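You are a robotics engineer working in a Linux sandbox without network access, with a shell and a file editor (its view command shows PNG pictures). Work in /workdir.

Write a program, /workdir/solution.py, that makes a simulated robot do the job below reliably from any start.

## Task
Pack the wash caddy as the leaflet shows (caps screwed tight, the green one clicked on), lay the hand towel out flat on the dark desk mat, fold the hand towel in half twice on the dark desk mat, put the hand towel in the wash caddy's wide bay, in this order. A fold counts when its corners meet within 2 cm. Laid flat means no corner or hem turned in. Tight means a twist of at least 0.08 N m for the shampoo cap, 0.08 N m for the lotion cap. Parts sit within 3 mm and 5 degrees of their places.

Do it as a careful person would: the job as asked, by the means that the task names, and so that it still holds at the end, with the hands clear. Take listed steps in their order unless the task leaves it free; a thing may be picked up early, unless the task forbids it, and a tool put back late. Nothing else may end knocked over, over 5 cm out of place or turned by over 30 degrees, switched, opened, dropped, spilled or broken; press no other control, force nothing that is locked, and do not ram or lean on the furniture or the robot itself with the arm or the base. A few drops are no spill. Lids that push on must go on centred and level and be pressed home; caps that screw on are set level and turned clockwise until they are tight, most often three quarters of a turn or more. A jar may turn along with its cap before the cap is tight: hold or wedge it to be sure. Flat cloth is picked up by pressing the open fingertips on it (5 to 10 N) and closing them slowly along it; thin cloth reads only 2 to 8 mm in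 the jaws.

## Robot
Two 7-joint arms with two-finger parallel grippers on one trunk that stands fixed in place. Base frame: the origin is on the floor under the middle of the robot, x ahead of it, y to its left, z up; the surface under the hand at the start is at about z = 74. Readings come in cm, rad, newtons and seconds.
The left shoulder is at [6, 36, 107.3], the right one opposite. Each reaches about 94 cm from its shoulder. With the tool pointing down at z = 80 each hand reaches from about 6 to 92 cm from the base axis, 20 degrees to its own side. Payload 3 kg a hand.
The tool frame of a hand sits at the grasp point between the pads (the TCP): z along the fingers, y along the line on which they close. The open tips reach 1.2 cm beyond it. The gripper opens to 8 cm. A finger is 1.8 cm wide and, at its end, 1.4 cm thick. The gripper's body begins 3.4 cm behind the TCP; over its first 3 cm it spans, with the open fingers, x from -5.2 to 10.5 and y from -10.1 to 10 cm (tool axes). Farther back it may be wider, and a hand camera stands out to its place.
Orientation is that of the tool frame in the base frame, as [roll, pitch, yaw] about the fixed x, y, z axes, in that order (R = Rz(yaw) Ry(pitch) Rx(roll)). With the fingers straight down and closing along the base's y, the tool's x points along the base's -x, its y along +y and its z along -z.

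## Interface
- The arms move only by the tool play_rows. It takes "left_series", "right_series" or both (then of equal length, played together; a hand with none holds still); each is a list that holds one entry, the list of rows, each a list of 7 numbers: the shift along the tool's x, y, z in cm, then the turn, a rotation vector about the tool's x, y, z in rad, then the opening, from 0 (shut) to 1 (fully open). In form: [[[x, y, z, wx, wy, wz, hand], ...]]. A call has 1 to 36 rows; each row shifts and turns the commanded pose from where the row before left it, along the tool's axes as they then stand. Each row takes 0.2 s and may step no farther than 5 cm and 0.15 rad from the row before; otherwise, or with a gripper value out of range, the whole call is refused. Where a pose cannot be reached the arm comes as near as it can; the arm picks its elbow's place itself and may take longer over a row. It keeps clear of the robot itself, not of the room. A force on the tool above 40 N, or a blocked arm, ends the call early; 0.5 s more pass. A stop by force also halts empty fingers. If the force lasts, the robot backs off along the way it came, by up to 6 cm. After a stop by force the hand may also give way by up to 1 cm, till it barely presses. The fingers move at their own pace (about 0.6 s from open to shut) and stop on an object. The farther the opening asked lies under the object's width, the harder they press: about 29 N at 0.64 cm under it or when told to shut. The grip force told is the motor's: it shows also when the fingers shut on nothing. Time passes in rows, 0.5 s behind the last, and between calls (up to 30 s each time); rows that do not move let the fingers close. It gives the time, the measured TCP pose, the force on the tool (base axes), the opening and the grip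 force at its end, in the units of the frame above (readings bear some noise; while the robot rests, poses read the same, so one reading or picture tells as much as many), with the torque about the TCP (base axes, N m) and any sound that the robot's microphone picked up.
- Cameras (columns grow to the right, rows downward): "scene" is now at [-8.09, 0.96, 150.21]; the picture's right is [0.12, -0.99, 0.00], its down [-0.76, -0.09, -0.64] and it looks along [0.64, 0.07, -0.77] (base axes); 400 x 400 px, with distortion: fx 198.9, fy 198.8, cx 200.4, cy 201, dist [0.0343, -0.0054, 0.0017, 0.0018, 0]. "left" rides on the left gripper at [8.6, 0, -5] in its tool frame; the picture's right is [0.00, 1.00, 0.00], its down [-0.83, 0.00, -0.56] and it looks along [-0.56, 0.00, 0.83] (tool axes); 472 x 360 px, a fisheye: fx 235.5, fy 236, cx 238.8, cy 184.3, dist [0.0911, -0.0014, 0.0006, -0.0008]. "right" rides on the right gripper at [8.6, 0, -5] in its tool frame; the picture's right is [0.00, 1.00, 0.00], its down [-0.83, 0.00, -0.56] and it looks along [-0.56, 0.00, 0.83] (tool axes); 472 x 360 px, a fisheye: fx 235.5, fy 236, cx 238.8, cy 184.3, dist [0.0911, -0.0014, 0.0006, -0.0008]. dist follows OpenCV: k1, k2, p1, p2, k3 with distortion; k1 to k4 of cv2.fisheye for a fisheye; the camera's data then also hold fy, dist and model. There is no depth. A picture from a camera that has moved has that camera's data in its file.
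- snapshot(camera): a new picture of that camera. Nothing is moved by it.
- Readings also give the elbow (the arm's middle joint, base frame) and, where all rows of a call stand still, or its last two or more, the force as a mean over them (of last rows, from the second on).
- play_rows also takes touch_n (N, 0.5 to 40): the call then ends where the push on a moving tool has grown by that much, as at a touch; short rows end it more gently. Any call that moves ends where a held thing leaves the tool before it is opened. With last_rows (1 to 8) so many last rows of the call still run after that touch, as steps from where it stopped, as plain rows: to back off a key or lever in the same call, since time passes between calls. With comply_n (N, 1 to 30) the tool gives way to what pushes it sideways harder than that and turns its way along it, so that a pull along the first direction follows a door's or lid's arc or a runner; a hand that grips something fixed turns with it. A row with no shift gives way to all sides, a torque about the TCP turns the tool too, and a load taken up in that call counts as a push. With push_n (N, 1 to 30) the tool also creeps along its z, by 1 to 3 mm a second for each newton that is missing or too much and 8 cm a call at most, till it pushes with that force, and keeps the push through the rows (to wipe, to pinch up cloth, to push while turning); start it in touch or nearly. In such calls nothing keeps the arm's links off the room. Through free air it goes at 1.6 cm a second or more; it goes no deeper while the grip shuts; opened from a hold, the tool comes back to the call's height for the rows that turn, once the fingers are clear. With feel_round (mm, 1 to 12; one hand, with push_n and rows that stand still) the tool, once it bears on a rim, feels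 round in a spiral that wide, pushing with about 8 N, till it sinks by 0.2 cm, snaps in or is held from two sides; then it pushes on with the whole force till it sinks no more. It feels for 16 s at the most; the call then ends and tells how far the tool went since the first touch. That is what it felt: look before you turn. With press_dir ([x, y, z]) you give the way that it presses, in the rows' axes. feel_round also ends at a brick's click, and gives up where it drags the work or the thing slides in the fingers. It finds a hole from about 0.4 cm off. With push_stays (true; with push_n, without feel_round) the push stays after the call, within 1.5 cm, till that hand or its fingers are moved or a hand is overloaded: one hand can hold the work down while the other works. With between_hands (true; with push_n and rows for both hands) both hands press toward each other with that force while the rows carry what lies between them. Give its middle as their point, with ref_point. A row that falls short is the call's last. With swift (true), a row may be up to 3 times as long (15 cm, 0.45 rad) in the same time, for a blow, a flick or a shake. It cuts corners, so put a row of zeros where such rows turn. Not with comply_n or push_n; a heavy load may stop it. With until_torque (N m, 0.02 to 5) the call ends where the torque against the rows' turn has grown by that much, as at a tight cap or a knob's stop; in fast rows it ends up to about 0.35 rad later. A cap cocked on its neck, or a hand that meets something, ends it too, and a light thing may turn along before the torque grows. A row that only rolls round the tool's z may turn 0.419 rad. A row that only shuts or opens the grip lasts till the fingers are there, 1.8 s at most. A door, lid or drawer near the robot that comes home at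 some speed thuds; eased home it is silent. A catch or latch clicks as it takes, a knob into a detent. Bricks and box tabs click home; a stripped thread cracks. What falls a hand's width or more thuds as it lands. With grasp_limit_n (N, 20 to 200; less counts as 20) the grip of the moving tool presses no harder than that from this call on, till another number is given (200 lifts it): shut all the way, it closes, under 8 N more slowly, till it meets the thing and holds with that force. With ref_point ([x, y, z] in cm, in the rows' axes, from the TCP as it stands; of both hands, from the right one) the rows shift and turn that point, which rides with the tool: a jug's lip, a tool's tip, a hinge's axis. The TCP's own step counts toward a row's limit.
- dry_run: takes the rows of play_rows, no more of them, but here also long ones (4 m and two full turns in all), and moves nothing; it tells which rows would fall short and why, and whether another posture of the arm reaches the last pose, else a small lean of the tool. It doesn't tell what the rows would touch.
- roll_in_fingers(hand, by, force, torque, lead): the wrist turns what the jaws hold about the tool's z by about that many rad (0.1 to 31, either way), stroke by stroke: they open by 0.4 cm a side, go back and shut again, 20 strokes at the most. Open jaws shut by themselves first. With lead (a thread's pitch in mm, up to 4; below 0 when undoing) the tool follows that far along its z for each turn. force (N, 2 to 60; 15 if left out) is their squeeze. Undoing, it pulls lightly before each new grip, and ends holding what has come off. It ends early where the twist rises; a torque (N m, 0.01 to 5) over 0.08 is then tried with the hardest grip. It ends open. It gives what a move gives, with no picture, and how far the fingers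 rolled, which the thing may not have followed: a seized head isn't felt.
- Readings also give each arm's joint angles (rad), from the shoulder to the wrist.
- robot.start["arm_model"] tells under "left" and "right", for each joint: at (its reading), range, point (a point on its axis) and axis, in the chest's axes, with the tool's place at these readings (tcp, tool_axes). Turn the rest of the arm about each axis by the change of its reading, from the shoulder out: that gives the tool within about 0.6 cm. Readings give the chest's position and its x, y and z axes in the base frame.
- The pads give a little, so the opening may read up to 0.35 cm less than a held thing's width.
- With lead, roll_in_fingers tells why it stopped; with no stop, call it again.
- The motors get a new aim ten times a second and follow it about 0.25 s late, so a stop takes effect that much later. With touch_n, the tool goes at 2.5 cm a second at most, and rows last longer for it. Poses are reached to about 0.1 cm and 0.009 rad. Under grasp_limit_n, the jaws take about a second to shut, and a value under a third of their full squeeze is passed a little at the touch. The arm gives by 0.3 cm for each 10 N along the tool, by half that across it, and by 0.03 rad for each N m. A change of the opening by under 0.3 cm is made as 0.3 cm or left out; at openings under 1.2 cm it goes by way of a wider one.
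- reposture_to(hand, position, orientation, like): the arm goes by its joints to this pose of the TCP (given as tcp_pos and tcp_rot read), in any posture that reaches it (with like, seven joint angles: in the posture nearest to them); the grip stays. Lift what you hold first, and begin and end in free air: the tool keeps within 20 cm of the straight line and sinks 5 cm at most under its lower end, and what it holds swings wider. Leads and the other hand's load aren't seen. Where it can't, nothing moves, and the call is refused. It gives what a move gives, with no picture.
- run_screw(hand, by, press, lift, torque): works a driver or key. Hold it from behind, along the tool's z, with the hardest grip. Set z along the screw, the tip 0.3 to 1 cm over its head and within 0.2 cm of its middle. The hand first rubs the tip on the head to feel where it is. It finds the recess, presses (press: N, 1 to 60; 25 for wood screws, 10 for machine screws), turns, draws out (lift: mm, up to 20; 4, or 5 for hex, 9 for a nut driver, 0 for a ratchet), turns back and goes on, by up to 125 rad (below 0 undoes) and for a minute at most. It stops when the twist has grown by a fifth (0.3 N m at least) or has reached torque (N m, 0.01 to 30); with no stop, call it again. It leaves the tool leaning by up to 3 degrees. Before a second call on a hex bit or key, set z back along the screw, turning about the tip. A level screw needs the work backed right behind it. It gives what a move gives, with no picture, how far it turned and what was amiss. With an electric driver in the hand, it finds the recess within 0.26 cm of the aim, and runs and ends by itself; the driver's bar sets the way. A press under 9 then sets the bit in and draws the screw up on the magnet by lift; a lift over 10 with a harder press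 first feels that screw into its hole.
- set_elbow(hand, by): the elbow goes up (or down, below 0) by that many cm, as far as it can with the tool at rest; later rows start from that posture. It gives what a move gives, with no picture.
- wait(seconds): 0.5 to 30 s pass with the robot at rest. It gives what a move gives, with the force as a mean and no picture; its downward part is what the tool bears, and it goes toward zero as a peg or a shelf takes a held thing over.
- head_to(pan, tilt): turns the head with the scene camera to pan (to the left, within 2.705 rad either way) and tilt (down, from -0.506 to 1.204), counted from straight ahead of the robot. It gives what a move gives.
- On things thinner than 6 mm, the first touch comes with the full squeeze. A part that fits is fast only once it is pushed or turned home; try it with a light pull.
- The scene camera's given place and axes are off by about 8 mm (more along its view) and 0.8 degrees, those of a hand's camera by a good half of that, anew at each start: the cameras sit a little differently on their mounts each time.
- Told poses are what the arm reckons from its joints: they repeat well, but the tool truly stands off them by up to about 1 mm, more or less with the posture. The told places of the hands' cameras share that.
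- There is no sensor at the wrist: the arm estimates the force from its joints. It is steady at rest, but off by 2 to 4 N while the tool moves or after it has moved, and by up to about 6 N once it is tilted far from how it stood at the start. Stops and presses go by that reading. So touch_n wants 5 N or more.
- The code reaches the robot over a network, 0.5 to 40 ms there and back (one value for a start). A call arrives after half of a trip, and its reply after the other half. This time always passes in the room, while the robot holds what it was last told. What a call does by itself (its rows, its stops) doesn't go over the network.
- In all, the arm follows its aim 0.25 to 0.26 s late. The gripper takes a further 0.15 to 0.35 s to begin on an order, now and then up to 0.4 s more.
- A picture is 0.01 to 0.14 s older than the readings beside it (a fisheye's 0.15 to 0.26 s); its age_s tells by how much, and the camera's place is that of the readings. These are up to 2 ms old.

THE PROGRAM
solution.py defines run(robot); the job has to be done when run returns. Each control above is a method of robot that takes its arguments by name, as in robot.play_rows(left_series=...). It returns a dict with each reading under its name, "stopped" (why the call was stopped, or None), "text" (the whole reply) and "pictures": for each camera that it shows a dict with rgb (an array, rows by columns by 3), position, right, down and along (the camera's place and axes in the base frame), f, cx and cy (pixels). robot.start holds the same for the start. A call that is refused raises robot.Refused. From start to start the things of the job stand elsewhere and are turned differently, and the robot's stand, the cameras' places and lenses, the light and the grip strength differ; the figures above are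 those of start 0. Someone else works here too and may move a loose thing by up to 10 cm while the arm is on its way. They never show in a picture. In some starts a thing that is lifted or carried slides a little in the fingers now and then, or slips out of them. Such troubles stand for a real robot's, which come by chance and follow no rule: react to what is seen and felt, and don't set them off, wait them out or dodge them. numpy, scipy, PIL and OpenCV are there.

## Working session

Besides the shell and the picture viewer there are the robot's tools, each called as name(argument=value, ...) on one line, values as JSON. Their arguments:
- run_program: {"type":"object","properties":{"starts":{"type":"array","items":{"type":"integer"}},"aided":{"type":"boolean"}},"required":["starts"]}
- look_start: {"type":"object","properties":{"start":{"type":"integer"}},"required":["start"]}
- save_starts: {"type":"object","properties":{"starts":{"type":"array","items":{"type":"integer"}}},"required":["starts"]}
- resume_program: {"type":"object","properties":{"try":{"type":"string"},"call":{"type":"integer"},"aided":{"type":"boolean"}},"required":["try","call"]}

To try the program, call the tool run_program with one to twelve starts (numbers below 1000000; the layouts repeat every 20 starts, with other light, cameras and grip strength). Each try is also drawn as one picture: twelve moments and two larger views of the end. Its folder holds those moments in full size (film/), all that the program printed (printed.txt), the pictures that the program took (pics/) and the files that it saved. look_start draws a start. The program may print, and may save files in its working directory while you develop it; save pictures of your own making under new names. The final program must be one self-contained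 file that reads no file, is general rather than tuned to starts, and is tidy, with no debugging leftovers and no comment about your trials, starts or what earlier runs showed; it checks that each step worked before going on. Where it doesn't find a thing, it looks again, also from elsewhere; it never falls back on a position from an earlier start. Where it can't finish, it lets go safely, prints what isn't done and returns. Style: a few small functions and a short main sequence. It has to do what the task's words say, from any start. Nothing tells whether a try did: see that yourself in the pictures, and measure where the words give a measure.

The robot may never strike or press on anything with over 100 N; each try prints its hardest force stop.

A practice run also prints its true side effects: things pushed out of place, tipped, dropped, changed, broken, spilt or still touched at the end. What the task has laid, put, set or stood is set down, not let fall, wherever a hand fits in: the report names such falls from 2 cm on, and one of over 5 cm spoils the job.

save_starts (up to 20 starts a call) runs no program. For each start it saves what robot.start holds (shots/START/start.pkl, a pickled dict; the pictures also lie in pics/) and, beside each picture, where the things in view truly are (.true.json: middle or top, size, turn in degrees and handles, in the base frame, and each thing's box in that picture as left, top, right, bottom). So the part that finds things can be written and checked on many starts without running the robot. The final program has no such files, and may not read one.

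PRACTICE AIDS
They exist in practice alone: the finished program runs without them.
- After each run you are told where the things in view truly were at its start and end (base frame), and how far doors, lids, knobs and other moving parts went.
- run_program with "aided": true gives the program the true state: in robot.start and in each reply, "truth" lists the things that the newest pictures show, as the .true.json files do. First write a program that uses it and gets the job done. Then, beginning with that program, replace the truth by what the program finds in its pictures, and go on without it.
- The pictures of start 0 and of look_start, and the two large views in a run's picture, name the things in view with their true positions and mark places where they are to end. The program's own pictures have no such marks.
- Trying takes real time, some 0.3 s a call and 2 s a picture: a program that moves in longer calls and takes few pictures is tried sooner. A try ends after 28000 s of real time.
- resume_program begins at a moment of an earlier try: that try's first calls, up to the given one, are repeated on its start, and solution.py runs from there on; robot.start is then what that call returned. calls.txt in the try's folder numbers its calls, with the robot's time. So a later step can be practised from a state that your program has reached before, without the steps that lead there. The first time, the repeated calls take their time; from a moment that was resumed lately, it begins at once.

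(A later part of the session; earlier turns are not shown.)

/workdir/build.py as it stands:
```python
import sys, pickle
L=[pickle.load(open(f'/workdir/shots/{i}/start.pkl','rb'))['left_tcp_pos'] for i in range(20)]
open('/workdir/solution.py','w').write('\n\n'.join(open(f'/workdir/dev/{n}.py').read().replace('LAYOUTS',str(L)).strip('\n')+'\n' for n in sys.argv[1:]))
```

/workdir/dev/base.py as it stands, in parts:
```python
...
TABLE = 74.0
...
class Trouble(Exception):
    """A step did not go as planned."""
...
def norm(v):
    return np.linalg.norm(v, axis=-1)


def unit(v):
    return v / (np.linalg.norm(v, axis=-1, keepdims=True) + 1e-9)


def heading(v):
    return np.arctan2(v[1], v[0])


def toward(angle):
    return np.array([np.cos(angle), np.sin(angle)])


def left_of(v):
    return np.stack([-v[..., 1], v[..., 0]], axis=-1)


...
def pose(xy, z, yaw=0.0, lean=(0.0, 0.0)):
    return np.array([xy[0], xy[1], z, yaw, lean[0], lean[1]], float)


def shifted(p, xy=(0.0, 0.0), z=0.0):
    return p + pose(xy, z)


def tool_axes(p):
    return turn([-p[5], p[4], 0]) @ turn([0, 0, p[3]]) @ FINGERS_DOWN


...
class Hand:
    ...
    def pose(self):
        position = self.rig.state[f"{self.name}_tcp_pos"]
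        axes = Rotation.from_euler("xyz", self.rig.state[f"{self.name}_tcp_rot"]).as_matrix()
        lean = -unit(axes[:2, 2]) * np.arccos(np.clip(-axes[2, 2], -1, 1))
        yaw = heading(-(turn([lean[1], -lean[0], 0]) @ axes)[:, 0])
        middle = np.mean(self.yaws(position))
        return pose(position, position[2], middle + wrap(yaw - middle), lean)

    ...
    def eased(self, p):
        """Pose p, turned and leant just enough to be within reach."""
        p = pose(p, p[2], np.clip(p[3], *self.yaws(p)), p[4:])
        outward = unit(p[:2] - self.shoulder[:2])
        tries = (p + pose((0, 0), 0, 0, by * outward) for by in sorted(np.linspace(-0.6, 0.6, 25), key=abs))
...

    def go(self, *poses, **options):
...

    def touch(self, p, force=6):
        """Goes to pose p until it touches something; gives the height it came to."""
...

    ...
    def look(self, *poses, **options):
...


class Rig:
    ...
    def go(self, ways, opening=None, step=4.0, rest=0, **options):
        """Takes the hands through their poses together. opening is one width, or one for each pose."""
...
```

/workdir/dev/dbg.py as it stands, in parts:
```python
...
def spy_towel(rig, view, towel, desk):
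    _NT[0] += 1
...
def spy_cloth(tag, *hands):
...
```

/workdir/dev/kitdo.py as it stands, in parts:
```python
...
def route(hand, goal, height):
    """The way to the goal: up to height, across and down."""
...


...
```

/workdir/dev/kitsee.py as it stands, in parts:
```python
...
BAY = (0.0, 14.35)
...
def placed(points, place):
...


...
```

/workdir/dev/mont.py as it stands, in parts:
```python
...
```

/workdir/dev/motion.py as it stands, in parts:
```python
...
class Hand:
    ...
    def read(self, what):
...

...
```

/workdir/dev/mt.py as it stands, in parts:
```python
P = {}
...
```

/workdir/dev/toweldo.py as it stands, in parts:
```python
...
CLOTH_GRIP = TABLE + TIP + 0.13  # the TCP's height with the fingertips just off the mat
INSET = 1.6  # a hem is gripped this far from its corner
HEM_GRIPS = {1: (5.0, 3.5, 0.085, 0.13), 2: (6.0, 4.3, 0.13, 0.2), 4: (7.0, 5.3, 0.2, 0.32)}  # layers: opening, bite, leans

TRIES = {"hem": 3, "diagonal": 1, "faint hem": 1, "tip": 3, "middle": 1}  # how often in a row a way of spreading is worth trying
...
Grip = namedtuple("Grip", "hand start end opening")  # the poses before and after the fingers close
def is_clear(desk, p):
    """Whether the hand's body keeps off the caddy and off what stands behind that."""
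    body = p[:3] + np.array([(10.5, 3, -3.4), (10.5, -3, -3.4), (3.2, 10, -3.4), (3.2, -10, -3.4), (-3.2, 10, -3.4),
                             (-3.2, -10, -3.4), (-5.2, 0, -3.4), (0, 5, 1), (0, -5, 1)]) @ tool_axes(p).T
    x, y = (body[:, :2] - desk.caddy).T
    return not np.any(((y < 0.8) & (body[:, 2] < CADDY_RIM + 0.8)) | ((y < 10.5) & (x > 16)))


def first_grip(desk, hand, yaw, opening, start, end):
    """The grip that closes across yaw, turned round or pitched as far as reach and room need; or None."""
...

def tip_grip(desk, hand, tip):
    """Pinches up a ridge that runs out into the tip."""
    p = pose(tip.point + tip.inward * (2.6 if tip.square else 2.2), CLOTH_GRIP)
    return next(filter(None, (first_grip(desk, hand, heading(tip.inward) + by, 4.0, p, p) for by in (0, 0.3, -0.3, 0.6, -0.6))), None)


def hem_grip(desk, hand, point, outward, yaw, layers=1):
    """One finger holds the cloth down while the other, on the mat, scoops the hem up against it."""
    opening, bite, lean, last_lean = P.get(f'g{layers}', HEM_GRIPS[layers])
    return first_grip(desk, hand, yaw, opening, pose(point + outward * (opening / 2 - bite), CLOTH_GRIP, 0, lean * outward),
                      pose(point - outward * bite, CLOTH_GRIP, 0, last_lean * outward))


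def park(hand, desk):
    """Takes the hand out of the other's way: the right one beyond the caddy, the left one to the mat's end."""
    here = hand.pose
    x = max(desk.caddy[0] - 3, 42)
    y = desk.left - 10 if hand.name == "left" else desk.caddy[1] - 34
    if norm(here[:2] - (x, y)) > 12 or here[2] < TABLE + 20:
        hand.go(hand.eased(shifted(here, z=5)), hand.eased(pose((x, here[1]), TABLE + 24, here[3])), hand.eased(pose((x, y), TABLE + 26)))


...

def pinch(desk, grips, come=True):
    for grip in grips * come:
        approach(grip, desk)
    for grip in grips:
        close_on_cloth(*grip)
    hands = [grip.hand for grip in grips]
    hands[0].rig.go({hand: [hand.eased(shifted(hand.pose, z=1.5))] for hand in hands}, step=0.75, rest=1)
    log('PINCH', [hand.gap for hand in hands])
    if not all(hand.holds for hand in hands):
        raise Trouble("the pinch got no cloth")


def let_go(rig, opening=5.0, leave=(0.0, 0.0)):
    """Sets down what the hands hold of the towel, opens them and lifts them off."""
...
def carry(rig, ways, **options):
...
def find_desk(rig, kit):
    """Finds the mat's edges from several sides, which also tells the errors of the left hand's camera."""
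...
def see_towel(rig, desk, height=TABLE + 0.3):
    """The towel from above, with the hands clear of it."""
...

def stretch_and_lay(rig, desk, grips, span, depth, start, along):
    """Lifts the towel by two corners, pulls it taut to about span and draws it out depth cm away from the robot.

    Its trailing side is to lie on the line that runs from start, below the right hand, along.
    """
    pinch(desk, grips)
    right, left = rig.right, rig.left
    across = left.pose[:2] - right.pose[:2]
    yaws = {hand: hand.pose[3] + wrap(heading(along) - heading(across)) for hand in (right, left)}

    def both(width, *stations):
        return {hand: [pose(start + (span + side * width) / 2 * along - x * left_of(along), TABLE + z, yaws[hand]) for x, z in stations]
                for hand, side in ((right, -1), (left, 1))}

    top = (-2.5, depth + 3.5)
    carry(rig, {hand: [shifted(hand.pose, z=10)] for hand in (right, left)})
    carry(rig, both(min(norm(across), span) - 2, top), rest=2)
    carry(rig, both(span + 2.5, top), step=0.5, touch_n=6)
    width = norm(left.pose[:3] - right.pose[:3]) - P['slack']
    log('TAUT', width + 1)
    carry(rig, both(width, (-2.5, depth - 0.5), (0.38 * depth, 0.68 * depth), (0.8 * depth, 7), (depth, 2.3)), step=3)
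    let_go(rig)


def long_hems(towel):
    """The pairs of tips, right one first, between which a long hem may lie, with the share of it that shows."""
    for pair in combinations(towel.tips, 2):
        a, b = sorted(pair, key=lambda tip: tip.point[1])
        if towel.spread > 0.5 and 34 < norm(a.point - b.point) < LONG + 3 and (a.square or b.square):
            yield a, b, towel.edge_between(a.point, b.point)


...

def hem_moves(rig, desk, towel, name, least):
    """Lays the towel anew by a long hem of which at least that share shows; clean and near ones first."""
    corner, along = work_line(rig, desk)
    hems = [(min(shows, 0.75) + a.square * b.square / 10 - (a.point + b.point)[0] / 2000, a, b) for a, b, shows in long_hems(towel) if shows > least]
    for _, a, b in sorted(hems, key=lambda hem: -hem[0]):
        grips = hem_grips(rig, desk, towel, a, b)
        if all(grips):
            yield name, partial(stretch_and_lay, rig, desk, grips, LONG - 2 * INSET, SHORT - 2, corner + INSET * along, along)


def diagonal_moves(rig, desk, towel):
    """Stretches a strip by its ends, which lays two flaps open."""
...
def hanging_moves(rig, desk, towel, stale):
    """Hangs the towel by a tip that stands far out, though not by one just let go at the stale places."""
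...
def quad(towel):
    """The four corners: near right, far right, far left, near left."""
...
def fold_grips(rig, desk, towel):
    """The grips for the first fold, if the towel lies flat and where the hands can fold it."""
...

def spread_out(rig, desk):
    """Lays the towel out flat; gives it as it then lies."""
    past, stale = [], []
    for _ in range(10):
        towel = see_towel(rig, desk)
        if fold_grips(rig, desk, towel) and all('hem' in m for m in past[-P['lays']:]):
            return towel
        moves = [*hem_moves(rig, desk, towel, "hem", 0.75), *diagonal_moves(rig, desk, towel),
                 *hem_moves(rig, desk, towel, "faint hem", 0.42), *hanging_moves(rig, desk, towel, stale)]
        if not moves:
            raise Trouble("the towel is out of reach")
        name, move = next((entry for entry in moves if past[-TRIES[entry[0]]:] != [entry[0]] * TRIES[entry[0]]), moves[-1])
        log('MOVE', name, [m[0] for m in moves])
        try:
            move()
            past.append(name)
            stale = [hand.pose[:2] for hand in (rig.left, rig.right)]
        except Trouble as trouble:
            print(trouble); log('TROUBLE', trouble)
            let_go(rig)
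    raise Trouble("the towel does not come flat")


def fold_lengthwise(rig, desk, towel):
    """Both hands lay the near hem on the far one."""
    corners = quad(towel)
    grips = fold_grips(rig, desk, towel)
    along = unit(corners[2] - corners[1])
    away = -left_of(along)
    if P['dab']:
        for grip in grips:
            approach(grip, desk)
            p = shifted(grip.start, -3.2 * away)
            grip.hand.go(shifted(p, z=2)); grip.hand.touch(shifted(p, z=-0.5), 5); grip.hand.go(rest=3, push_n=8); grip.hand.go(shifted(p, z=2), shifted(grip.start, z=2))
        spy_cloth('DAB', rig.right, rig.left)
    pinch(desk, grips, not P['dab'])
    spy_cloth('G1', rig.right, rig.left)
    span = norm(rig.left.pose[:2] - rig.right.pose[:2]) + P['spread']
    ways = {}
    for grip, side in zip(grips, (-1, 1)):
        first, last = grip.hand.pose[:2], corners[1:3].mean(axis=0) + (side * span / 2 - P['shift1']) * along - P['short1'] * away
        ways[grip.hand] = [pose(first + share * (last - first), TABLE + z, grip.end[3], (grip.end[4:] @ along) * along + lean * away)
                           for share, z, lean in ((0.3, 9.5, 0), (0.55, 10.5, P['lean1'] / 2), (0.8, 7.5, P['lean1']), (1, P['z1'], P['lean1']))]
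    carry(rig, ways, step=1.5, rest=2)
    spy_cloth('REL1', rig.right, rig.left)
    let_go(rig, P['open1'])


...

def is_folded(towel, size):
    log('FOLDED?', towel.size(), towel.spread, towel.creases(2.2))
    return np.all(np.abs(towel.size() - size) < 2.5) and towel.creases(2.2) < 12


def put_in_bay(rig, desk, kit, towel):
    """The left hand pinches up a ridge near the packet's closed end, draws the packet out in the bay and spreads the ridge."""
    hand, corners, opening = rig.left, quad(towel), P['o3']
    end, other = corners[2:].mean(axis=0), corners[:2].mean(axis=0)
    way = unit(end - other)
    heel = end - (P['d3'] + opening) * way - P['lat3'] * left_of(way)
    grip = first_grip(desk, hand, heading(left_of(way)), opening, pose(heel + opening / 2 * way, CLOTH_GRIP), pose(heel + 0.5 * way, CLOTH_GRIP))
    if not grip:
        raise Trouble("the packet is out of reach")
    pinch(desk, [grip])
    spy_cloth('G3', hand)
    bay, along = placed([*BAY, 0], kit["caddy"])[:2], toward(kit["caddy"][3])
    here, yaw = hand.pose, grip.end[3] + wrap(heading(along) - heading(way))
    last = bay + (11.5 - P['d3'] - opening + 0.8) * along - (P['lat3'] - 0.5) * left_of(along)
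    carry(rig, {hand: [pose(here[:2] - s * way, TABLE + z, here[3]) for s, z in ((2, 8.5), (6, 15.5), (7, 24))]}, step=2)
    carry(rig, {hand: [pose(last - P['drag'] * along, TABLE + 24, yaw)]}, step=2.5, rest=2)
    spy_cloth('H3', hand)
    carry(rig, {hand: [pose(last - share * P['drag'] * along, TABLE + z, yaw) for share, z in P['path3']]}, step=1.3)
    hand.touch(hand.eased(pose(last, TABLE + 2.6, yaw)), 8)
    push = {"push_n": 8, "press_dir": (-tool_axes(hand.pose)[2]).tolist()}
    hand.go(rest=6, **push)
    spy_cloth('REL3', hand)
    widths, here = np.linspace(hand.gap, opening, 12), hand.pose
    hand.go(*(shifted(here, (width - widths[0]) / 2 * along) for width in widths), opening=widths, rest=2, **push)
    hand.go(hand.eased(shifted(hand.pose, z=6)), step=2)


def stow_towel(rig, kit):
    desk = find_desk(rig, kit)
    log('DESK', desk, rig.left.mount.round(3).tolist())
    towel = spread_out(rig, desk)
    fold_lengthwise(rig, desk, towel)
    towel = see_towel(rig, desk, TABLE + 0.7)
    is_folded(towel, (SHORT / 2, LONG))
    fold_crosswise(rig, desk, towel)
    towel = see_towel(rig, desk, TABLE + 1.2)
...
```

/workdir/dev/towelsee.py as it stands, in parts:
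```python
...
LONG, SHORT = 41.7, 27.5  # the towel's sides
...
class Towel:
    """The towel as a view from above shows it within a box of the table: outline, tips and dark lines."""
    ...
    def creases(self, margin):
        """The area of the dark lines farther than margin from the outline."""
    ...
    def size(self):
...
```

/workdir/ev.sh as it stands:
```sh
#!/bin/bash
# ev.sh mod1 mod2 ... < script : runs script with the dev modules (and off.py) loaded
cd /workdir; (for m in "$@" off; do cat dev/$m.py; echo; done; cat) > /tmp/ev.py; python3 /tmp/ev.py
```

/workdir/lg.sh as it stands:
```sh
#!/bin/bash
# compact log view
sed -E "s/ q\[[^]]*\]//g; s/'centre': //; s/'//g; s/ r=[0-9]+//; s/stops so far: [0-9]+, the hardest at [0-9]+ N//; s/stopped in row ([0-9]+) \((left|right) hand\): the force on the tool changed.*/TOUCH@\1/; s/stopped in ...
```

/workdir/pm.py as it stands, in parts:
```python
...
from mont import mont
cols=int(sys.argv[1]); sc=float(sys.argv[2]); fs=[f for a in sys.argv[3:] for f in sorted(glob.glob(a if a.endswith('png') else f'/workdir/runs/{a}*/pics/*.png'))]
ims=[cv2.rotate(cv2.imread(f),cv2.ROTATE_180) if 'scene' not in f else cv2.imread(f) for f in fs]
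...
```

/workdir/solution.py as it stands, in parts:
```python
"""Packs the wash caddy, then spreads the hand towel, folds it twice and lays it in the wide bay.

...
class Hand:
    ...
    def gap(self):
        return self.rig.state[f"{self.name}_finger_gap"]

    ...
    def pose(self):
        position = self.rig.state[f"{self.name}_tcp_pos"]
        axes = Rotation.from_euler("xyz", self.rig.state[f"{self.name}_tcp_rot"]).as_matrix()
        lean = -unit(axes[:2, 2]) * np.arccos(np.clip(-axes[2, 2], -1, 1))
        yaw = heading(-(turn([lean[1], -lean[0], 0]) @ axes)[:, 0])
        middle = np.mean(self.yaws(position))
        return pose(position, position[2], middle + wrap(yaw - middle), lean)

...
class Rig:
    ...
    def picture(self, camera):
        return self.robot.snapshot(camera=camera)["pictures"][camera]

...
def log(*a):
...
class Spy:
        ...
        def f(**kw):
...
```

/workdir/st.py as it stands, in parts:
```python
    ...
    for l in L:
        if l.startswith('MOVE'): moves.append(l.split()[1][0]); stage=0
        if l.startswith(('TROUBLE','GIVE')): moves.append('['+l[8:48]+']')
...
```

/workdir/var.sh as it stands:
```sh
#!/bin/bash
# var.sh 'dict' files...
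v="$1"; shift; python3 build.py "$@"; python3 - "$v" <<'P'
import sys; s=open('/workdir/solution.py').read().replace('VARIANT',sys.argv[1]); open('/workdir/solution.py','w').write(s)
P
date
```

```bash
cd /workdir && grep -h -E "FLAT|MOVE|TROUBLE|TAUT|PINCH|^TOP" runs/022_start7/log.txt | cut -c1-260 | tail -32; for s in 0 2 4 6 8 9 13 18 19; do echo $s; grep -h -E "FLAT" runs/022_start$s/log.txt | tail -2; done
```

```text
PINCH [0.31]
TOP 5 0.52 [([39.9, -1.1], 0), ([72.3, 32.7], 1), ([36.3, 16.6], 0)] [[43.0, 13.5, 74.3], [39.6, -1.2, 74.3], [49.7, 25.5, 74.9], [71.6, 32.5, 74.3]] 0.51
FLAT? [17.69, 45.34, 18.07, 45.5] 0.52 [np.False_, np.True_, np.False_] 23.72
MOVE diagonal ['diagonal', 'tip', 'tip', 'tip', 'middle']
PINCH [0.4, 0.34]
TAUT 48.05
TROUBLE stopped in row 14 (left hand): the held thing left the tool; the commanded pose is now the measured one
TOP 6 0.59 [([57.5, -3.4], 0), ([55.6, 45.9], 0), ([36.6, 31.7], 1), ([34.7, 11.0], 1)] [[34.6, 11.1, 74.3], [57.6, -2.8, 74.9], [36.6, 31.7, 74.9], [54.9, 46.0, 74.3]] 0.59
FLAT? [22.45, 49.27, 21.18, 49.41] 0.59 [np.False_, np.False_, np.True_, np.True_] 25.6
MOVE hem ['hem', 'diagonal', 'faint hem', 'tip', 'tip', 'tip', 'tip', 'middle']
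PINCH [0.43, 0.47]
TAUT 39.43
TOP 7 1.02 [([36.3, 2.8], 1), ([63.9, -0.5], 1), ([69.6, 40.8], 1), ([42.2, 44.3], 1)] [[63.6, -0.2, 74.9], [36.1, 2.9, 74.3], [42.1, 44.2, 74.9], [69.0, 40.5, 75.1]] 1.0
FLAT? [27.78, 41.73, 27.67, 41.86] 1.02 [np.True_, np.True_, np.True_, np.True_] 0.0
MOVE hem ['hem', 'diagonal', 'diagonal', 'faint hem', 'tip', 'tip', 'tip', 'tip', 'middle']
PINCH [0.28, 0.5]
TAUT 41.45
TOP 8 0.93 [([37.1, 2.0], 1), ([62.2, 0.2], 1), ([66.8, 41.4], 1), ([41.3, 45.4], 1)] [[39.0, 2.9, 74.3], [62.1, 0.5, 74.6], [66.4, 41.4, 74.3], [42.7, 44.4, 74.3]] 0.92
FLAT? [25.08, 41.42, 25.83, 43.57] 0.93 [np.True_, np.True_, np.True_, np.True_] 0.0
MOVE hem ['hem', 'hem', 'diagonal', 'diagonal', 'faint hem', 'faint hem', 'tip', 'tip', 'tip', 'tip', 'middle']
PINCH [0.5, 0.4]
TAUT 41.62
TOP 9 0.89 [([37.9, 1.1], 1), ([62.3, -1.2], 1), ([63.7, 41.9], 1), ([40.2, 42.8], 1)] [[58.8, 0.5, 75.2], [37.7, 1.2, 74.3], [40.2, 42.9, 74.4], [60.2, 41.2, 75.7]] 0.88
FLAT? [24.51, 43.11, 23.44, 41.76] 0.89 [np.True_, np.True_, np.True_, np.True_] 46.68
MOVE diagonal ['hem', 'hem', 'diagonal', 'diagonal', 'faint hem', 'faint hem', 'tip', 'tip', 'tip', 'tip', 'middle']
PINCH [0.74, 0.4]
TAUT 48.05
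TOP 10 0.59 [([59.1, -2.0], 0), ([58.0, 46.9], 0), ([37.5, 32.7], 1), ([37.6, 11.4], 1)] [[59.1, -1.0, 75.7], [37.5, 11.6, 74.3], [57.2, 45.6, 76.7], [37.6, 32.5, 74.8]] 0.59
FLAT? [21.21, 48.92, 20.32, 50.36] 0.59 [np.False_, np.False_, np.True_, np.True_] 28.36
MOVE hem ['hem', 'diagonal', 'faint hem', 'faint hem', 'tip', 'tip', 'tip', 'tip', 'middle']
PINCH [0.43, 0.37]
TAUT 40.71
0
FLAT? [27.16, 40.55, 26.79, 42.01] 0.99 [np.True_, np.True_, np.True_, np.True_] 2.52
FLAT? [27.16, 40.55, 26.79, 42.01] 0.99 [np.True_, np.True_, np.True_, np.True_] 2.52
2
FLAT? [27.63, 41.8, 27.39, 41.89] 1.02 [np.True_, np.True_, np.True_, np.True_] 0.0
FLAT? [27.63, 41.8, 27.39, 41.89] 1.02 [np.True_, np.True_, np.True_, np.True_] 0.0
4
FLAT? [27.62, 41.41, 27.38, 42.19] 1.01 [np.True_, np.True_, np.True_, np.True_] 0.0
FLAT? [27.62, 41.41, 27.38, 42.19] 1.01 [np.True_, np.True_, np.True_, np.True_] 0.0
6
FLAT? [27.97, 41.42, 27.18, 42.02] 1.01 [np.True_, np.True_, np.True_, np.True_] 0.0
FLAT? [27.97, 41.42, 27.18, 42.02] 1.01 [np.True_, np.True_, np.True_, np.True_] 0.0
8
FLAT? [27.43, 41.02, 27.69, 42.25] 1.0 [np.True_, np.True_, np.True_, np.True_] 0.0
FLAT? [27.43, 41.02, 27.69, 42.25] 1.0 [np.True_, np.True_, np.True_, np.True_] 0.0
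9
FLAT? [22.37, 51.94, 22.5, 51.94] 0.61 [np.True_, np.False_, np.False_, np.True_] 25.6
FLAT? [27.54, 41.29, 27.35, 42.03] 1.01 [np.True_, np.True_, np.True_, np.True_] 0.0
13
FLAT? [27.74, 41.85, 27.66, 41.71] 1.02 [np.True_, np.True_, np.True_, np.True_] 0.0
FLAT? [27.74, 41.85, 27.66, 41.71] 1.02 [np.True_, np.True_, np.True_, np.True_] 0.0
18
FLAT? [27.73, 41.51, 27.63, 41.89] 1.02 [np.True_, np.True_, np.True_, np.True_] 0.0
FLAT? [27.73, 41.51, 27.63, 41.89] 1.02 [np.True_, np.True_, np.True_, np.True_] 0.0
19
FLAT? [28.01, 41.06, 26.38, 42.02] 1.0 [np.True_, np.True_, np.True_, np.True_] 0.0
FLAT? [28.01, 41.06, 26.38, 42.02] 1.0 [np.True_, np.True_, np.True_, np.True_] 0.0
```

```bash
cd /workdir && for d in runs/022_start* runs/018_start*; do echo -n "${d#runs/} "; grep -h -E "FLAT|MOVE|TAUT|PINCH" $d/log.txt | awk '/^MOVE/{m=$2; t=""} /^PINCH/{p=$2 $3} /^TAUT/{t=$2} /^FLAT/{ if (m=="hem" && t!="") {printf " | %s T%s %s%s%s%s %s", p, t, $2,$3,$4,$5,$6; t=""} }'; echo; done; ./lg.sh runs/022_start7/log.txt | grep -B12 -A6 "TAUT 41.45"
```

```text
022_start0  | [0.44,0.41] T39.16 [27.16,40.55,26.79,42.01] 0.99
022_start1 
022_start13  | [0.38,0.3] T40.55 [27.56,40.18,27.57,41.93] 1.0 | [0.42,0.57] T40.73 [27.74,41.85,27.66,41.71] 1.02
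022_start18  | [0.45,0.59] T40.27 [28.09,40.71,27.13,42.17] 1.01 | [0.43,0.34] T41.51 [27.73,41.51,27.63,41.89] 1.02
022_start19  | [0.44,0.29] T41.29 [28.01,41.06,26.38,42.02] 1.0
022_start2  | [0.46,0.44] T38.24 [27.64,39.67,26.86,41.7] 0.99 | [0.39,0.37] T41.5 [27.63,41.8,27.39,41.89] 1.02
022_start3 
022_start4  | [0.85,0.28] T38.98 [27.61,41.0,25.73,43.74] 0.77 | [0.51,0.32] T39.58 [27.62,41.41,27.38,42.19] 1.01
022_start6  | [0.41,0.38] T40.94 [27.97,41.42,27.18,42.02] 1.01
022_start7  | [0.43,0.47] T39.43 [27.78,41.73,27.67,41.86] 1.02 | [0.28,0.5] T41.45 [25.08,41.42,25.83,43.57] 0.93 | [0.5,0.4] T41.62 [24.51,43.11,23.44,41.76] 0.89
022_start8  | [0.32,0.25] T39.67 [27.43,41.02,27.69,42.25] 1.0
022_start9  | [0.41,0.32] T41.62 [27.54,41.29,27.35,42.03] 1.01
018_start0 
018_start1  | [0.42,0.34] T40.18 [27.71,41.08,26.57,42.09] 1.01
018_start13 
018_start18  | [0.47,0.29] T39.94 [27.92,40.39,27.39,41.7] 1.0 | [0.43,0.41] T40.54 [27.93,41.74,27.02,41.94] 1.02
018_start19  | [0.29,0.42] T40.84 [27.72,40.94,26.66,42.05] 1.0
018_start2  | [0.3,0.37] T40.37 [27.5,41.5,26.67,42.15] 0.99
018_start3  | [0.32,0.34] T41.22 [27.39,40.92,27.89,42.01] 1.01
018_start4  | [0.41,0.39] T40.52 [27.8,41.81,26.84,42.11] 1.01
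018_start6  | [0.38,0.29] T41.42 [27.4,41.01,27.84,42.12] 1.02
018_start7  | [0.59,0.43] T41.05 [28.09,41.62,27.65,41.9] 1.02
018_start8  | [0.32,0.4] T40.31 [27.87,40.73,26.45,42.11] 0.99
018_start9  | [0.44,0.44] T39.93 [28.14,42.16,27.72,42.43] 1.05
 #101 t=287.0 l:p[42.79,42.44,80.28] F[-3.3,-2.1,-0.1] g4.99
 #102 t=289.9 {touch_n: 5} r:p[37.55,4.31,75.56] F[-0.2,-0.2,3.4] g5.05 TOUCH@12
 #103 t=291.1 {push_n: 7,press_dir: [0.0,0.08,1.0]} r:p[37.55,4.31,75.54] F[-0.6,-1.2,7.2] g5.05
 #104 t=294.4 {push_n: 7,press_dir: [0.0,0.08,1.0]} r:p[40.1,4.01,75.57] F[-1.1,0.1,8.0] g0.34
 #105 t=297.2 {touch_n: 5} l:p[42.88,42.54,75.69] F[-5.2,-0.3,1.7] g5.02 TOUCH@11
 #106 t=298.3 {push_n: 7,press_dir: [0.2,-0.08,0.98]} l:p[42.9,42.53,75.67] F[-5.5,-3.5,7.0] g5.02
 #107 t=301.4 {push_n: 7,press_dir: [0.2,-0.08,0.98]} l:p[45.51,42.16,75.59] F[-3.7,-3.0,8.5] g0.5
 #108 t=303.3 l:p[45.41,42.16,76.85] F[-3.3,-1.8,-3.1] g0.5 r:p[40.07,4.02,77.1] F[-1.1,0.5,1.6] g0.28
PINCH [0.28,0.5]
 #109 t=304.8 l:p[45.42,42.17,86.84] F[-1.0,-0.6,-2.8] g0.5 r:p[40.02,3.97,87.0] F[0.1,1.5,1.0] g0.28
 #110 t=307.0 l:p[34.26,40.92,102.93] F[-3.2,-0.7,-3.1] g0.5 r:p[32.02,4.45,103.01] F[-0.4,0.8,1.4] g0.28
 #111 t=308.5 {touch_n: 6} l:p[34.41,43.01,103.03] F[-2.4,-2.4,-2.5] g0.5 r:p[32.02,2.23,102.99] F[0.3,4.3,0.2] g0.28
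TAUT 41.45
 #112 t=312.1 l:p[62.33,41.13,76.28] F[-1.7,-0.4,0.0] g0.5 r:p[59.86,0.85,76.42] F[-2.3,2.2,2.0] g0.28
 #113 t=313.8 l:p[62.36,41.11,76.3] F[-1.4,-3.6,-2.4] g4.99 r:p[59.89,0.8,76.3] F[-1.2,0.9,1.1] g4.96
 #114 t=315.1 l:p[62.33,41.1,81.36] F[-3.0,0.0,-3.6] g4.99 r:p[59.88,0.84,81.37] F[-0.7,1.4,1.0] g4.96
 #115 t=319.4 r:p[45.71,-46.58,99.96] F[-0.9,1.0,1.5] g4.96
 #116 t=323.1 l:p[55.89,19.96,105.94] F[-0.2,-1.0,-0.2] g7.97
 #117 snap left
```

```bash
cd /workdir && cp dev/toweldo.py dev/toweldo_022.py
python3 - <<'E'
import re
s=open('/workdir/dev/toweldo.py').read()
def sub(a,b):
    global s
    assert s.count(a)==1,(s.count(a),a)
    s=s.replace(a,b)
sub("((y < 10.5) & (x > 16))","((y < 10.5) & (x > 15 + 0.36 * (body[:, 2] - TABLE)))")
sub('''def tip_grip(desk, hand, tip):
    """Pinches up a ridge that runs out into the tip."""
    p = pose(tip.point + tip.inward * (2.6 if tip.square else 2.2), CLOTH_GRIP)
    return next(filter(None, (first_grip(desk, hand, heading(tip.inward) + by, 4.0, p, p) for by in (0, 0.3, -0.3, 0.6, -0.6))), None)


''','')
sub('''def park(hand, desk):''','''def tip_grip(desk, hand, tip):
    """Takes a clean corner by one of its hems, any other tip by a ridge that runs out into it."""
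    inward = heading(tip.inward)
    if tip.square:
        grips = [hem_grip(desk, hand, tip.point + INSET * toward(inward + by), -toward(inward - by), inward + by) for by in (np.pi / 4, -np.pi / 4)]
        return min(filter(None, grips), key=lambda grip: norm(grip.start[4:]), default=None)
    p = pose(tip.point + 2.2 * tip.inward, CLOTH_GRIP)
    return next(filter(None, (first_grip(desk, hand, inward + by, 4.0, p, p) for by in (0, 0.3, -0.3, 0.6, -0.6))), None)


def park(hand, desk):''')
sub('''def stretch_and_lay(rig, desk, grips, span, depth, start, along):''','''def stretch_and_lay(rig, desk, grips, span, depth, start, along, feel=True):''')
sub('''    carry(rig, both(span + 2.5, top), step=0.5, touch_n=6)
    width = norm(left.pose[:3] - right.pose[:3]) - P['slack']
    log('TAUT', width + 1)
''','''    if feel:
        carry(rig, both(span + 2, top), step=0.5, touch_n=6)
    width = norm(left.pose[:3] - right.pose[:3]) - P['slack'] if feel else span + P['firm']
    log('TAUT', width)
''')
sub('''        if towel.spread > 0.5 and 34 <''','''        if 34 <''')
sub('''def hem_moves(rig, desk, towel, name, least):
    """Lays the towel anew by a long hem of which at least that share shows; clean and near ones first."""''','''def hem_moves(rig, desk, towel, name, least, spread):
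    """Lays a towel of at least that spread anew by a long hem of which at least that share shows; clean and near ones first."""''')
sub('''for a, b, shows in long_hems(towel) if shows > least]''','''
            for a, b, shows in long_hems(towel) if shows > least and towel.spread > spread]''')
sub('''corner + INSET * along, along)''','''corner + INSET * along, along,
                                not (a.square and b.square and norm(a.point - b.point) > LONG - 1.5))''')
a=s.index('def spread_out'); b=s.index('def fold_lengthwise')
s=s[:a]+'''def spreading_move(rig, desk, towel, past, stale):
    """The most promising way to spread the towel further, after the past ones: its name and the move."""
    moves = [*hem_moves(rig, desk, towel, "hem", 0.75, 0.5), *diagonal_moves(rig, desk, towel),
             *hem_moves(rig, desk, towel, "faint hem", 0.42, 0.33), *hanging_moves(rig, desk, towel, stale)]
    if not moves:
        raise Trouble("the towel is out of reach")
    log('MOVES', [m[0] for m in moves])
    moves.sort(key=lambda move: (past[-TRIES[move[0]]:] == [move[0]] * TRIES[move[0]], past[-1:] == ["tip"] and move[0] != "diagonal"))
    return moves[0]


'''+s[b:]
a=s.index("    if P['dab']:"); b=s.index("    spy_cloth('G1'")
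s=s[:a]+"    pinch(desk, grips)\n"+s[b:]
sub("- P['short1'] * away","- (P['short1'] - side * P['twist1']) * away")
sub('''def pinch(desk, grips, come=True):
    for grip in grips * come:''','''def pinch(desk, grips):
    for grip in grips:''')
a=s.index('def is_folded')
s=s[:a]+'''def is_folded(towel, size):
    log('FOLDED?', towel.size(), towel.spread, towel.creases(2.2))
    return np.all(np.abs(towel.size() - size) < 2.8) and towel.creases(2.2) < 12


def hinged(end, way, lean, drag=0.0, rise=0.0):
    """The pose that holds the packet by its ridge, tilted up by lean about its open end; way runs from that end to the ridge."""
    reach, height = TAIL * toward(lean) + 2.4 * left_of(toward(lean))
    return pose(end + (reach - drag * lean) * way, TABLE + height + rise, heading(way) - np.pi / 2, -P['roll'] * lean * way)


def put_in_bay(rig, desk, kit, towel):
    """The left hand pinches up a ridge near the packet's closed end and rolls with it, so that the layers do not shift."""
    hand, corners, opening = rig.left, quad(towel), P['o3']
    closed, other = corners[2:].mean(axis=0), corners[:2].mean(axis=0)
    way = unit(closed - other)
    heel = closed - (P['d3'] + opening) * way - P['lat3'] * left_of(way)
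    pinch(desk, [Grip(hand, *(pose(heel + by * way, CLOTH_GRIP, heading(way) - np.pi / 2) for by in (opening / 2, 0.5)), opening)])
    spy_cloth('G3', hand)
    end, leans = hand.pose[:2] - TAIL * way, np.linspace(0.2, 1, 5) * P['tilt']
    carry(rig, {hand: [*(hinged(end, way, lean, 0.5, 1.5) for lean in leans), hinged(end, way, leans[-1], 0.5, 11)]}, step=1.5)
    along = toward(kit["caddy"][3])
    end = placed([*BAY, 0], kit["caddy"])[:2] - P['end3'] * along - (P['lat3'] - 0.5) * left_of(along)
    carry(rig, {hand: [hinged(end, along, leans[-1], P['drag'], 11)]}, step=2.5, rest=2)
    spy_cloth('H3', hand)
    carry(rig, {hand: [hinged(end, along, lean, P['drag'], P['rise']) for lean in [*leans[::-1], 0]]}, step=1.2)
    hand.touch(hinged(end, along, 0), 8)
    push = {"push_n": 8, "press_dir": (-tool_axes(hand.pose)[2]).tolist()}
    hand.go(rest=6, **push)
    spy_cloth('REL3', hand)
    widths, here = np.linspace(hand.gap, opening, 12), hand.pose
    hand.go(*(shifted(here, (width - widths[0]) / 2 * along) for width in widths), opening=widths, rest=2, **push)
    hand.go(hand.eased(shifted(hand.pose, z=6)), step=2)


def stow_towel(rig, kit):
    desk = find_desk(rig, kit)
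    log('DESK', desk, rig.left.mount.round(3).tolist())
    past, stale, folds = [], [], 0
    for _ in range(16):
        towel = see_towel(rig, desk, TABLE + 0.3 + 0.45 * folds)
        folds = next((n for n in range(folds, 0, -1) if is_folded(towel, (SHORT / 2, LONG / n))), 0)
        if folds == 2:
            name, move = "bay", partial(put_in_bay, rig, desk, kit, towel)
        elif folds == 1:
            name, move = "fold", partial(fold_crosswise, rig, desk, towel)
        elif fold_grips(rig, desk, towel) and sum("hem" in name for name in past[-3:]) >= P['lays']:
            name, move = "fold", partial(fold_lengthwise, rig, desk, towel)
        else:
            name, move = spreading_move(rig, desk, towel, past, stale)
        log('MOVE', name)
        past.append(name)
        try:
            move()
            folds += name == "fold"
            if name == "bay":
                break
        except Trouble as trouble:
            print(trouble); log('TROUBLE', trouble)
            let_go(rig)
        stale = [hand.pose[:2] for hand in (rig.left, rig.right)]
    bay = placed([*BAY, 0], kit["caddy"])[:2]
    view = rig.left.look(*route(rig.left, pose(bay, TABLE + 22, -1.2, 0.3 * toward(-1.2)), 0), opening=8)
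    towel = Towel(view, bay - 18, bay + 18, TABLE + 2)
    spy_towel(rig, view, towel, desk)
    is_folded(towel, (SHORT / 2, LONG / 2))
'''
sub('''HEM_GRIPS =''','''TAIL = 10.0  # from the ridge by which the folded towel is carried to its open end
HEM_GRIPS =''')
open('/workdir/dev/toweldo.py','w').write(s)
E
sed -i "s/if l.startswith('MOVE'): moves.append(l.split()\[1\]\[0\]); stage=0/if l.startswith('MOVE '):\n            k=l[5:]; moves.append({'fold':'F','bay':'B'}.get(k,k[0])); stage=stage if k in ('fold','bay') else 0/" st.py
cat dev/off.py dev/offt.py | head -30
./ev.sh base dbg kitsee kitdo towelsee toweldo <<'E' 2>&1 | tail -30
E
```

```text
import json, glob, pickle, sys
sys.path.insert(0,'/workdir')
from mont import mont
def load(f):
    d=json.load(open(f[:-4]+'.json')); d={k:(np.array(v) if isinstance(v,list) else v) for k,v in d.items()}; d['rgb']=cv2.imread(f)[:,:,::-1].copy(); return d
def truth(i,cam='scene'): return {t['name']:t for t in json.load(open(f'/workdir/shots/{i%20}/pics/000_{cam}.true.json'))['things']}
def draw(v,T,c,r=34,px=0.25):
    g=grid(c,r,px); im=np.stack([np.nan_to_num(v.at(v.rgb[...,k],level(g,74.3))) for k in (2,1,0)],-1); im=np.uint8(np.clip(im[::-1,::-1],0,255)).copy()
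    P=lambda p:(int(len(g)-1-(p[1]-g[0,0,1])/px),int(len(g)-1-(p[0]-g[0,0,0])/px))
    if T is None: return im
    im[T.at(T.lines,g)[::-1,::-1]>0.06]=(255,0,0)
    for t in T.tips: cv2.circle(im,P(t.point),4,(0,255,0) if t.square else (0,0,255),1); cv2.line(im,P(t.point),P(t.point+3*t.inward),(255,255,255),1)
    for a,b in combinations(T.tips,2):
        d=norm(a.point-b.point)
        if 34<d<44.5 and T.edge_between(a.point,b.point)>0.45: cv2.putText(im,f'{d:.0f}/{T.edge_between(a.point,b.point):.2f}',P((a.point+b.point)/2+[0,8]),0,.4,(255,255,0),1)
    cv2.putText(im,f'{T.spread:.2f} {T.size().round(1)} c{T.creases(1.0):.1f} {T.creases(2.2):.1f}',(4,len(g)-6),0,.45,(255,255,255),1)
    return im
Traceback (most recent call last):
  File "/tmp/ev.py", line 281, in <module>
    _LAY = LAYOUTS
           ^^^^^^^
NameError: name 'LAYOUTS' is not defined
```

```bash
cd /workdir && ls runs/022_start4/pics | head -50 | tr '\n' ' '; grep -E "snap|^TOP|DESK" runs/022_start4/log.txt | cut -c1-150; python3 st.py 022 | head -2
```

```text
000_left.json 000_left.png 000_right.json 000_right.png 000_scene.json 000_scene.png 001_scene.json 001_scene.png 003_left.json 003_left.png 005_left.json 005_left.png 008_left.json 008_left.png 011_left.json 011_left.png 013_left.json 013_left.png 016_left.json 016_left.png 031_left.json 031_left.png 056_left.json 056_left.png 079_left.json 079_left.png 102_left.json 102_left.png 114_right.json 114_right.png 115_left.json 115_left.png 117_right.json 117_right.png 118_left.json 118_left.png 124_left.json 124_left.png 132_left.json 132_left.png 135_left.json 135_left.png 139_left.json 139_left.png 146_left.json 146_left.png 149_left.json 149_left.png 154_left.json 154_left.png   #1 snap scene
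  #3 snap left
  #5 snap left
  #7 snap left
  #9 snap left
  #11 snap left
DESK Desk(near=np.float64(30.565132110126505), left=np.float64(58.090367687473005), caddy=array([48.5, -2.5])) [-0.247, 0.119, 0.598, 0.004, 0.004, -0
  #13 snap left
TOP 1 0.24 [([39.3, 17.2], 1), ([65.1, 17.4], 1), ([59.4, 23.6], 0), ([54.6, 29.4], 1), ([43.1, 31.3], 0)] [[42.3, 31.1, 74.3], [54.6, 28.6, 74.3], [6
  #24 snap left
TOP 2 0.47 [([39.9, 9.3], 0), ([61.8, 54.3], 0), ([43.7, 36.3], 0)] [[61.2, 53.4, 74.3], [63.3, 33.0, 74.3], [39.9, 9.5, 75.3], [44.0, 36.2, 76.3]] 0.
  #42 snap left
TOP 3 0.61 [([55.4, 5.5], 0), ([59.9, 54.3], 0), ([34.9, 41.0], 1)] [[58.9, 54.6, 74.7], [35.1, 40.9, 74.7], [55.3, 5.6, 75.1], [46.9, 31.1, 74.8]] 0.
  #60 snap left
TOP 4 0.77 [([37.3, 25.1], 0), ([64.6, 11.6], 0), ([61.5, 52.5], 1), ([35.8, 53.2], 1)] [[36.8, 51.3, 74.4], [61.6, 51.9, 74.4], [63.9, 12.2, 76.3], [
  #79 snap left
TOP 5 1.01 [([34.7, 11.2], 1), ([62.3, 11.9], 1), ([61.5, 53.3], 1), ([34.2, 53.4], 1)] [[34.4, 53.2, 74.3], [61.5, 52.6, 74.7], [61.9, 12.3, 75.2], [
  #89 snap right
  #90 snap left
  #92 snap right
  #93 snap left
  #98 snap left
TOP 6 0.51 [([49.0, 10.3], 1), ([62.7, 10.9], 1), ([62.0, 52.9], 1), ([47.9, 53.7], 1)] [[61.2, 52.0, 76.4], [61.4, 52.7, 74.6], [62.5, 11.9, 74.8], [
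  #105 snap left
  #107 snap left
  #111 snap left
TOP 7 0.26 [([49.0, 10.5], 1), ([62.8, 11.2], 1), ([62.3, 32.2], 1), ([47.8, 31.9], 1)] [[62.3, 11.6, 75.5], [62.2, 11.8, 76.5], [62.4, 12.1, 74.3], [
  #117 snap left
  #120 snap left
  #124 snap left
  #128 snap left
TOP 8 0.26 [([41.2, -21.5], 0), ([61.5, -15.5], 1), ([55.0, -2.8], 1), ([38.2, -7.4], 1)] [[41.1, -21.7, 75.9], [42.3, -21.7, 76.5], [41.7, -20.8, 74.
0 tdh flat(27.0,40.5,25.6,41.3) sk-0.9 F1 R(-1.0,-0.6,2.8) L(-1.2,-1.1,1.0) | F2 C(-0.2,-0.6)B(-2.3,-1.4)A(0.2,-0.2) z1.4 M2.8 | F3 C(-0.3,-0.3)B(-0.6,-0.9)A(0.1,1.9) z1.3 M2.9
1 tdt[stopped in row 3 (left hand): the held t]t[stopped in row 8 (left hand): the held t]tdt[stopped in row 3 (left hand): the held t]td[stopped in row 3 (left hand): the held t]d[stopped in row 3 (left hand): the held t][the towel does not come flat] 
```

```bash
cd /workdir && cat > fake.py <<'E'
# kinematic smoke test of solution.py with the towel pictures of a run: fake.py RUN START [-v]
import sys,re,glob,json,os,pickle,ast,cv2,numpy as np
from scipy.spatial.transform import Rotation as R
run,st=sys.argv[1:3]; d=f'/workdir/runs/{run}_start{st}'
os.makedirs('/tmp/fake',exist_ok=True); os.chdir('/tmp/fake'); open('log.txt','w')
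S={}; exec(compile(open('/workdir/solution.py').read(),'solution.py','exec'),S)
def load(f):
    x=json.load(open(f[:-4]+'.json')); x={k:(np.array(v) if isinstance(v,list) else v) for k,v in x.items()}; x['rgb']=cv2.imread(f)[:,:,::-1].copy(); return x
L=open(d+'/log.txt').read().split('\n'); pics=[f for f in sorted(glob.glob(d+'/pics/*.png')) if '/000_' not in f]; k=-1; tops=[]
for l in L:
    if ' snap ' in l: k+=1
    if l.startswith('TOP'): tops.append(pics[k])
    if l.startswith('DESK'):
        n=[float(x) for x in re.findall(r'-?\d+\.\d*',l)]; desk=S['Desk'](n[0],n[1],np.array(n[2:4])); mount=n[4:]
class Fake:
    Refused=RuntimeError
    def __init__(s):
        s.start=pickle.load(open(f'/workdir/shots/{int(st)%20}/start.pkl','rb')); s.s=dict(s.start); s.start['truth']=[{'name':'wash caddy','centre':[desk.caddy[0],desk.caddy[1]-14.5]}]
    def snapshot(s,camera): return {'pictures':{camera:load(tops.pop(0))}}
    def play_rows(s,**kw):
        for h in ('left','right'):
            if h+'_series' in kw:
                p=np.array(s.s[h+'_tcp_pos']); A=R.from_euler('xyz',s.s[h+'_tcp_rot'])
                for r in kw[h+'_series'][0]:
                    assert np.linalg.norm(r[:3])<=5 and np.linalg.norm(r[3:6])<=.15+1e-9 and 0<=r[6]<=1,r
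                    p=p+A.apply(r[:3]); A=A*R.from_rotvec(r[3:6])
                s.s[h+'_tcp_pos']=p.round(2).tolist(); s.s[h+'_tcp_rot']=A.as_euler('xyz').tolist(); s.s[h+'_finger_gap']=max(r[6]*8,.4)
        return dict(s.s,stopped=None,text='')
    def reposture_to(s,**kw): return dict(s.s,stopped=None,text='')
def fd(rig,kit): rig.left.mount[:]=mount; return desk
S['find_desk']=fd; S['spy_cloth']=lambda tag,*h:S['log'](tag,[x.pose.round(2).tolist() for x in h])
try: S['run'](Fake())
except IndexError as e:
    if tops: raise
print(st,' '.join(l[5:] for l in open('log.txt').read().split('\n') if l.startswith('MOVE ')))
E
./var.sh "{'base':dict(aside=.2,slack=.4,firm=.5,lays=2,lean1=0,spread=0,shift1=.8,short1=3.3,twist1=.3,z1=3.0,open1=5,in2=9.3,short2=3.4,lat2=0.5,z2=5,lean2=.55,o3=8,d3=2.5,lat3=0,tilt=1.0,roll=1,drag=2.5,rise=1.7,end3=9.6), 1:dict(drag=5),2:dict(tilt=1.2,roll=.75),3:dict(firm=1.5),4:dict(firm=1.5,drag=5),6:dict(tilt=1.2,roll=.75),9:dict(tilt=1.1,roll=.7,firm=1.5),13:dict(tilt=1.1,roll=.7,drag=5),19:dict(firm=1.5,tilt=1.2,roll=1)}" base dbg kitsee kitdo towelsee toweldo mt; for s in 1 3 7 8 9 19 6 2 4; do python3 fake.py 022 $s 2>&1 | tail -5; done; ./lg.sh /tmp/fake/log.txt | tail -22
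```

```text
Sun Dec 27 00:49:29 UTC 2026
1 tip diagonal faint hem diagonal faint hem diagonal faint hem diagonal tip diagonal
3 tip diagonal faint hem diagonal faint hem tip faint hem tip diagonal tip
7 tip diagonal faint hem diagonal tip diagonal hem hem hem diagonal
8 tip diagonal faint hem diagonal hem fold fold bay
9 tip diagonal faint hem diagonal tip diagonal tip diagonal hem hem
19 tip diagonal faint hem diagonal tip diagonal tip diagonal hem hem hem tip
give up the towel is out of reach
6 tip diagonal hem hem hem tip
2 tip diagonal hem hem fold fold bay
4 tip diagonal hem hem fold fold bay
MOVE bay
 #93 t=0.0 l:p[55.28,25.55,80.33] F[0.0,0.0,0.0] g8.0 
 #94 t=0.0 {touch_n: 5} l:p[55.28,25.55,74.83] F[0.0,0.0,0.0] g8.0 
 #95 t=0.0 {push_n: 10.0,press_dir: [-0.0,-0.0,1.0]} l:p[55.28,25.55,74.83] F[0.0,0.0,0.0] g8.0 
 #96 t=0.0 {push_n: 10.0,press_dir: [-0.0,-0.0,1.0]} l:p[55.42,22.05,74.83] F[0.0,0.0,0.0] g0.4 
 #97 t=0.0 l:p[55.42,22.05,76.33] F[0.0,0.0,0.0] g0.4 
PINCH [0.4]
G3 [[55.42,22.05,76.33,0.04,0.0,0.0]]
 #98 t=0.0 l:p[55.7,14.94,94.71] F[0.0,0.0,0.0] g0.4 
 #99 t=0.0 l:p[37.28,-11.9,94.71] F[0.0,0.0,0.0] g0.4 
H3 [[37.28,-11.9,94.71,-1.57,-1.0,-0.0]]
 #100 t=0.0 l:p[48.9,-11.9,78.1] F[0.0,0.0,0.0] g0.4 
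 #101 t=0.0 {touch_n: 8} l:p[48.9,-11.9,76.4] F[0.0,0.0,0.0] g0.4 
 #102 t=0.0 {push_n: 8,press_dir: [-0.0,-0.0,1.0]} l:p[48.9,-11.9,76.4] F[0.0,0.0,0.0] g0.4 
REL3 [[48.9,-11.9,76.4,-1.57,-0.0,0.0]]
 #103 t=0.0 {push_n: 8,press_dir: [-0.0,-0.0,1.0]} l:p[52.7,-11.9,76.4] F[0.0,0.0,0.0] g8.0 
 #104 t=0.0 l:p[52.7,-11.9,82.4] F[0.0,0.0,0.0] g8.0 
 #105 t=0.0 l:p[48.5,-12.4,96.0] F[0.0,0.0,0.0] g8.0 
 #106 snap left
LEAF None [np.float64(48.5),np.float64(-17.0)]
TOP 8 0.26 [([41.2,-21.5],0),([61.5,-15.6],1),([55.0,-2.8],1),([38.5,-7.4],1)] None None
FOLDED? [15.86,21.35] 0.26 0.76
```

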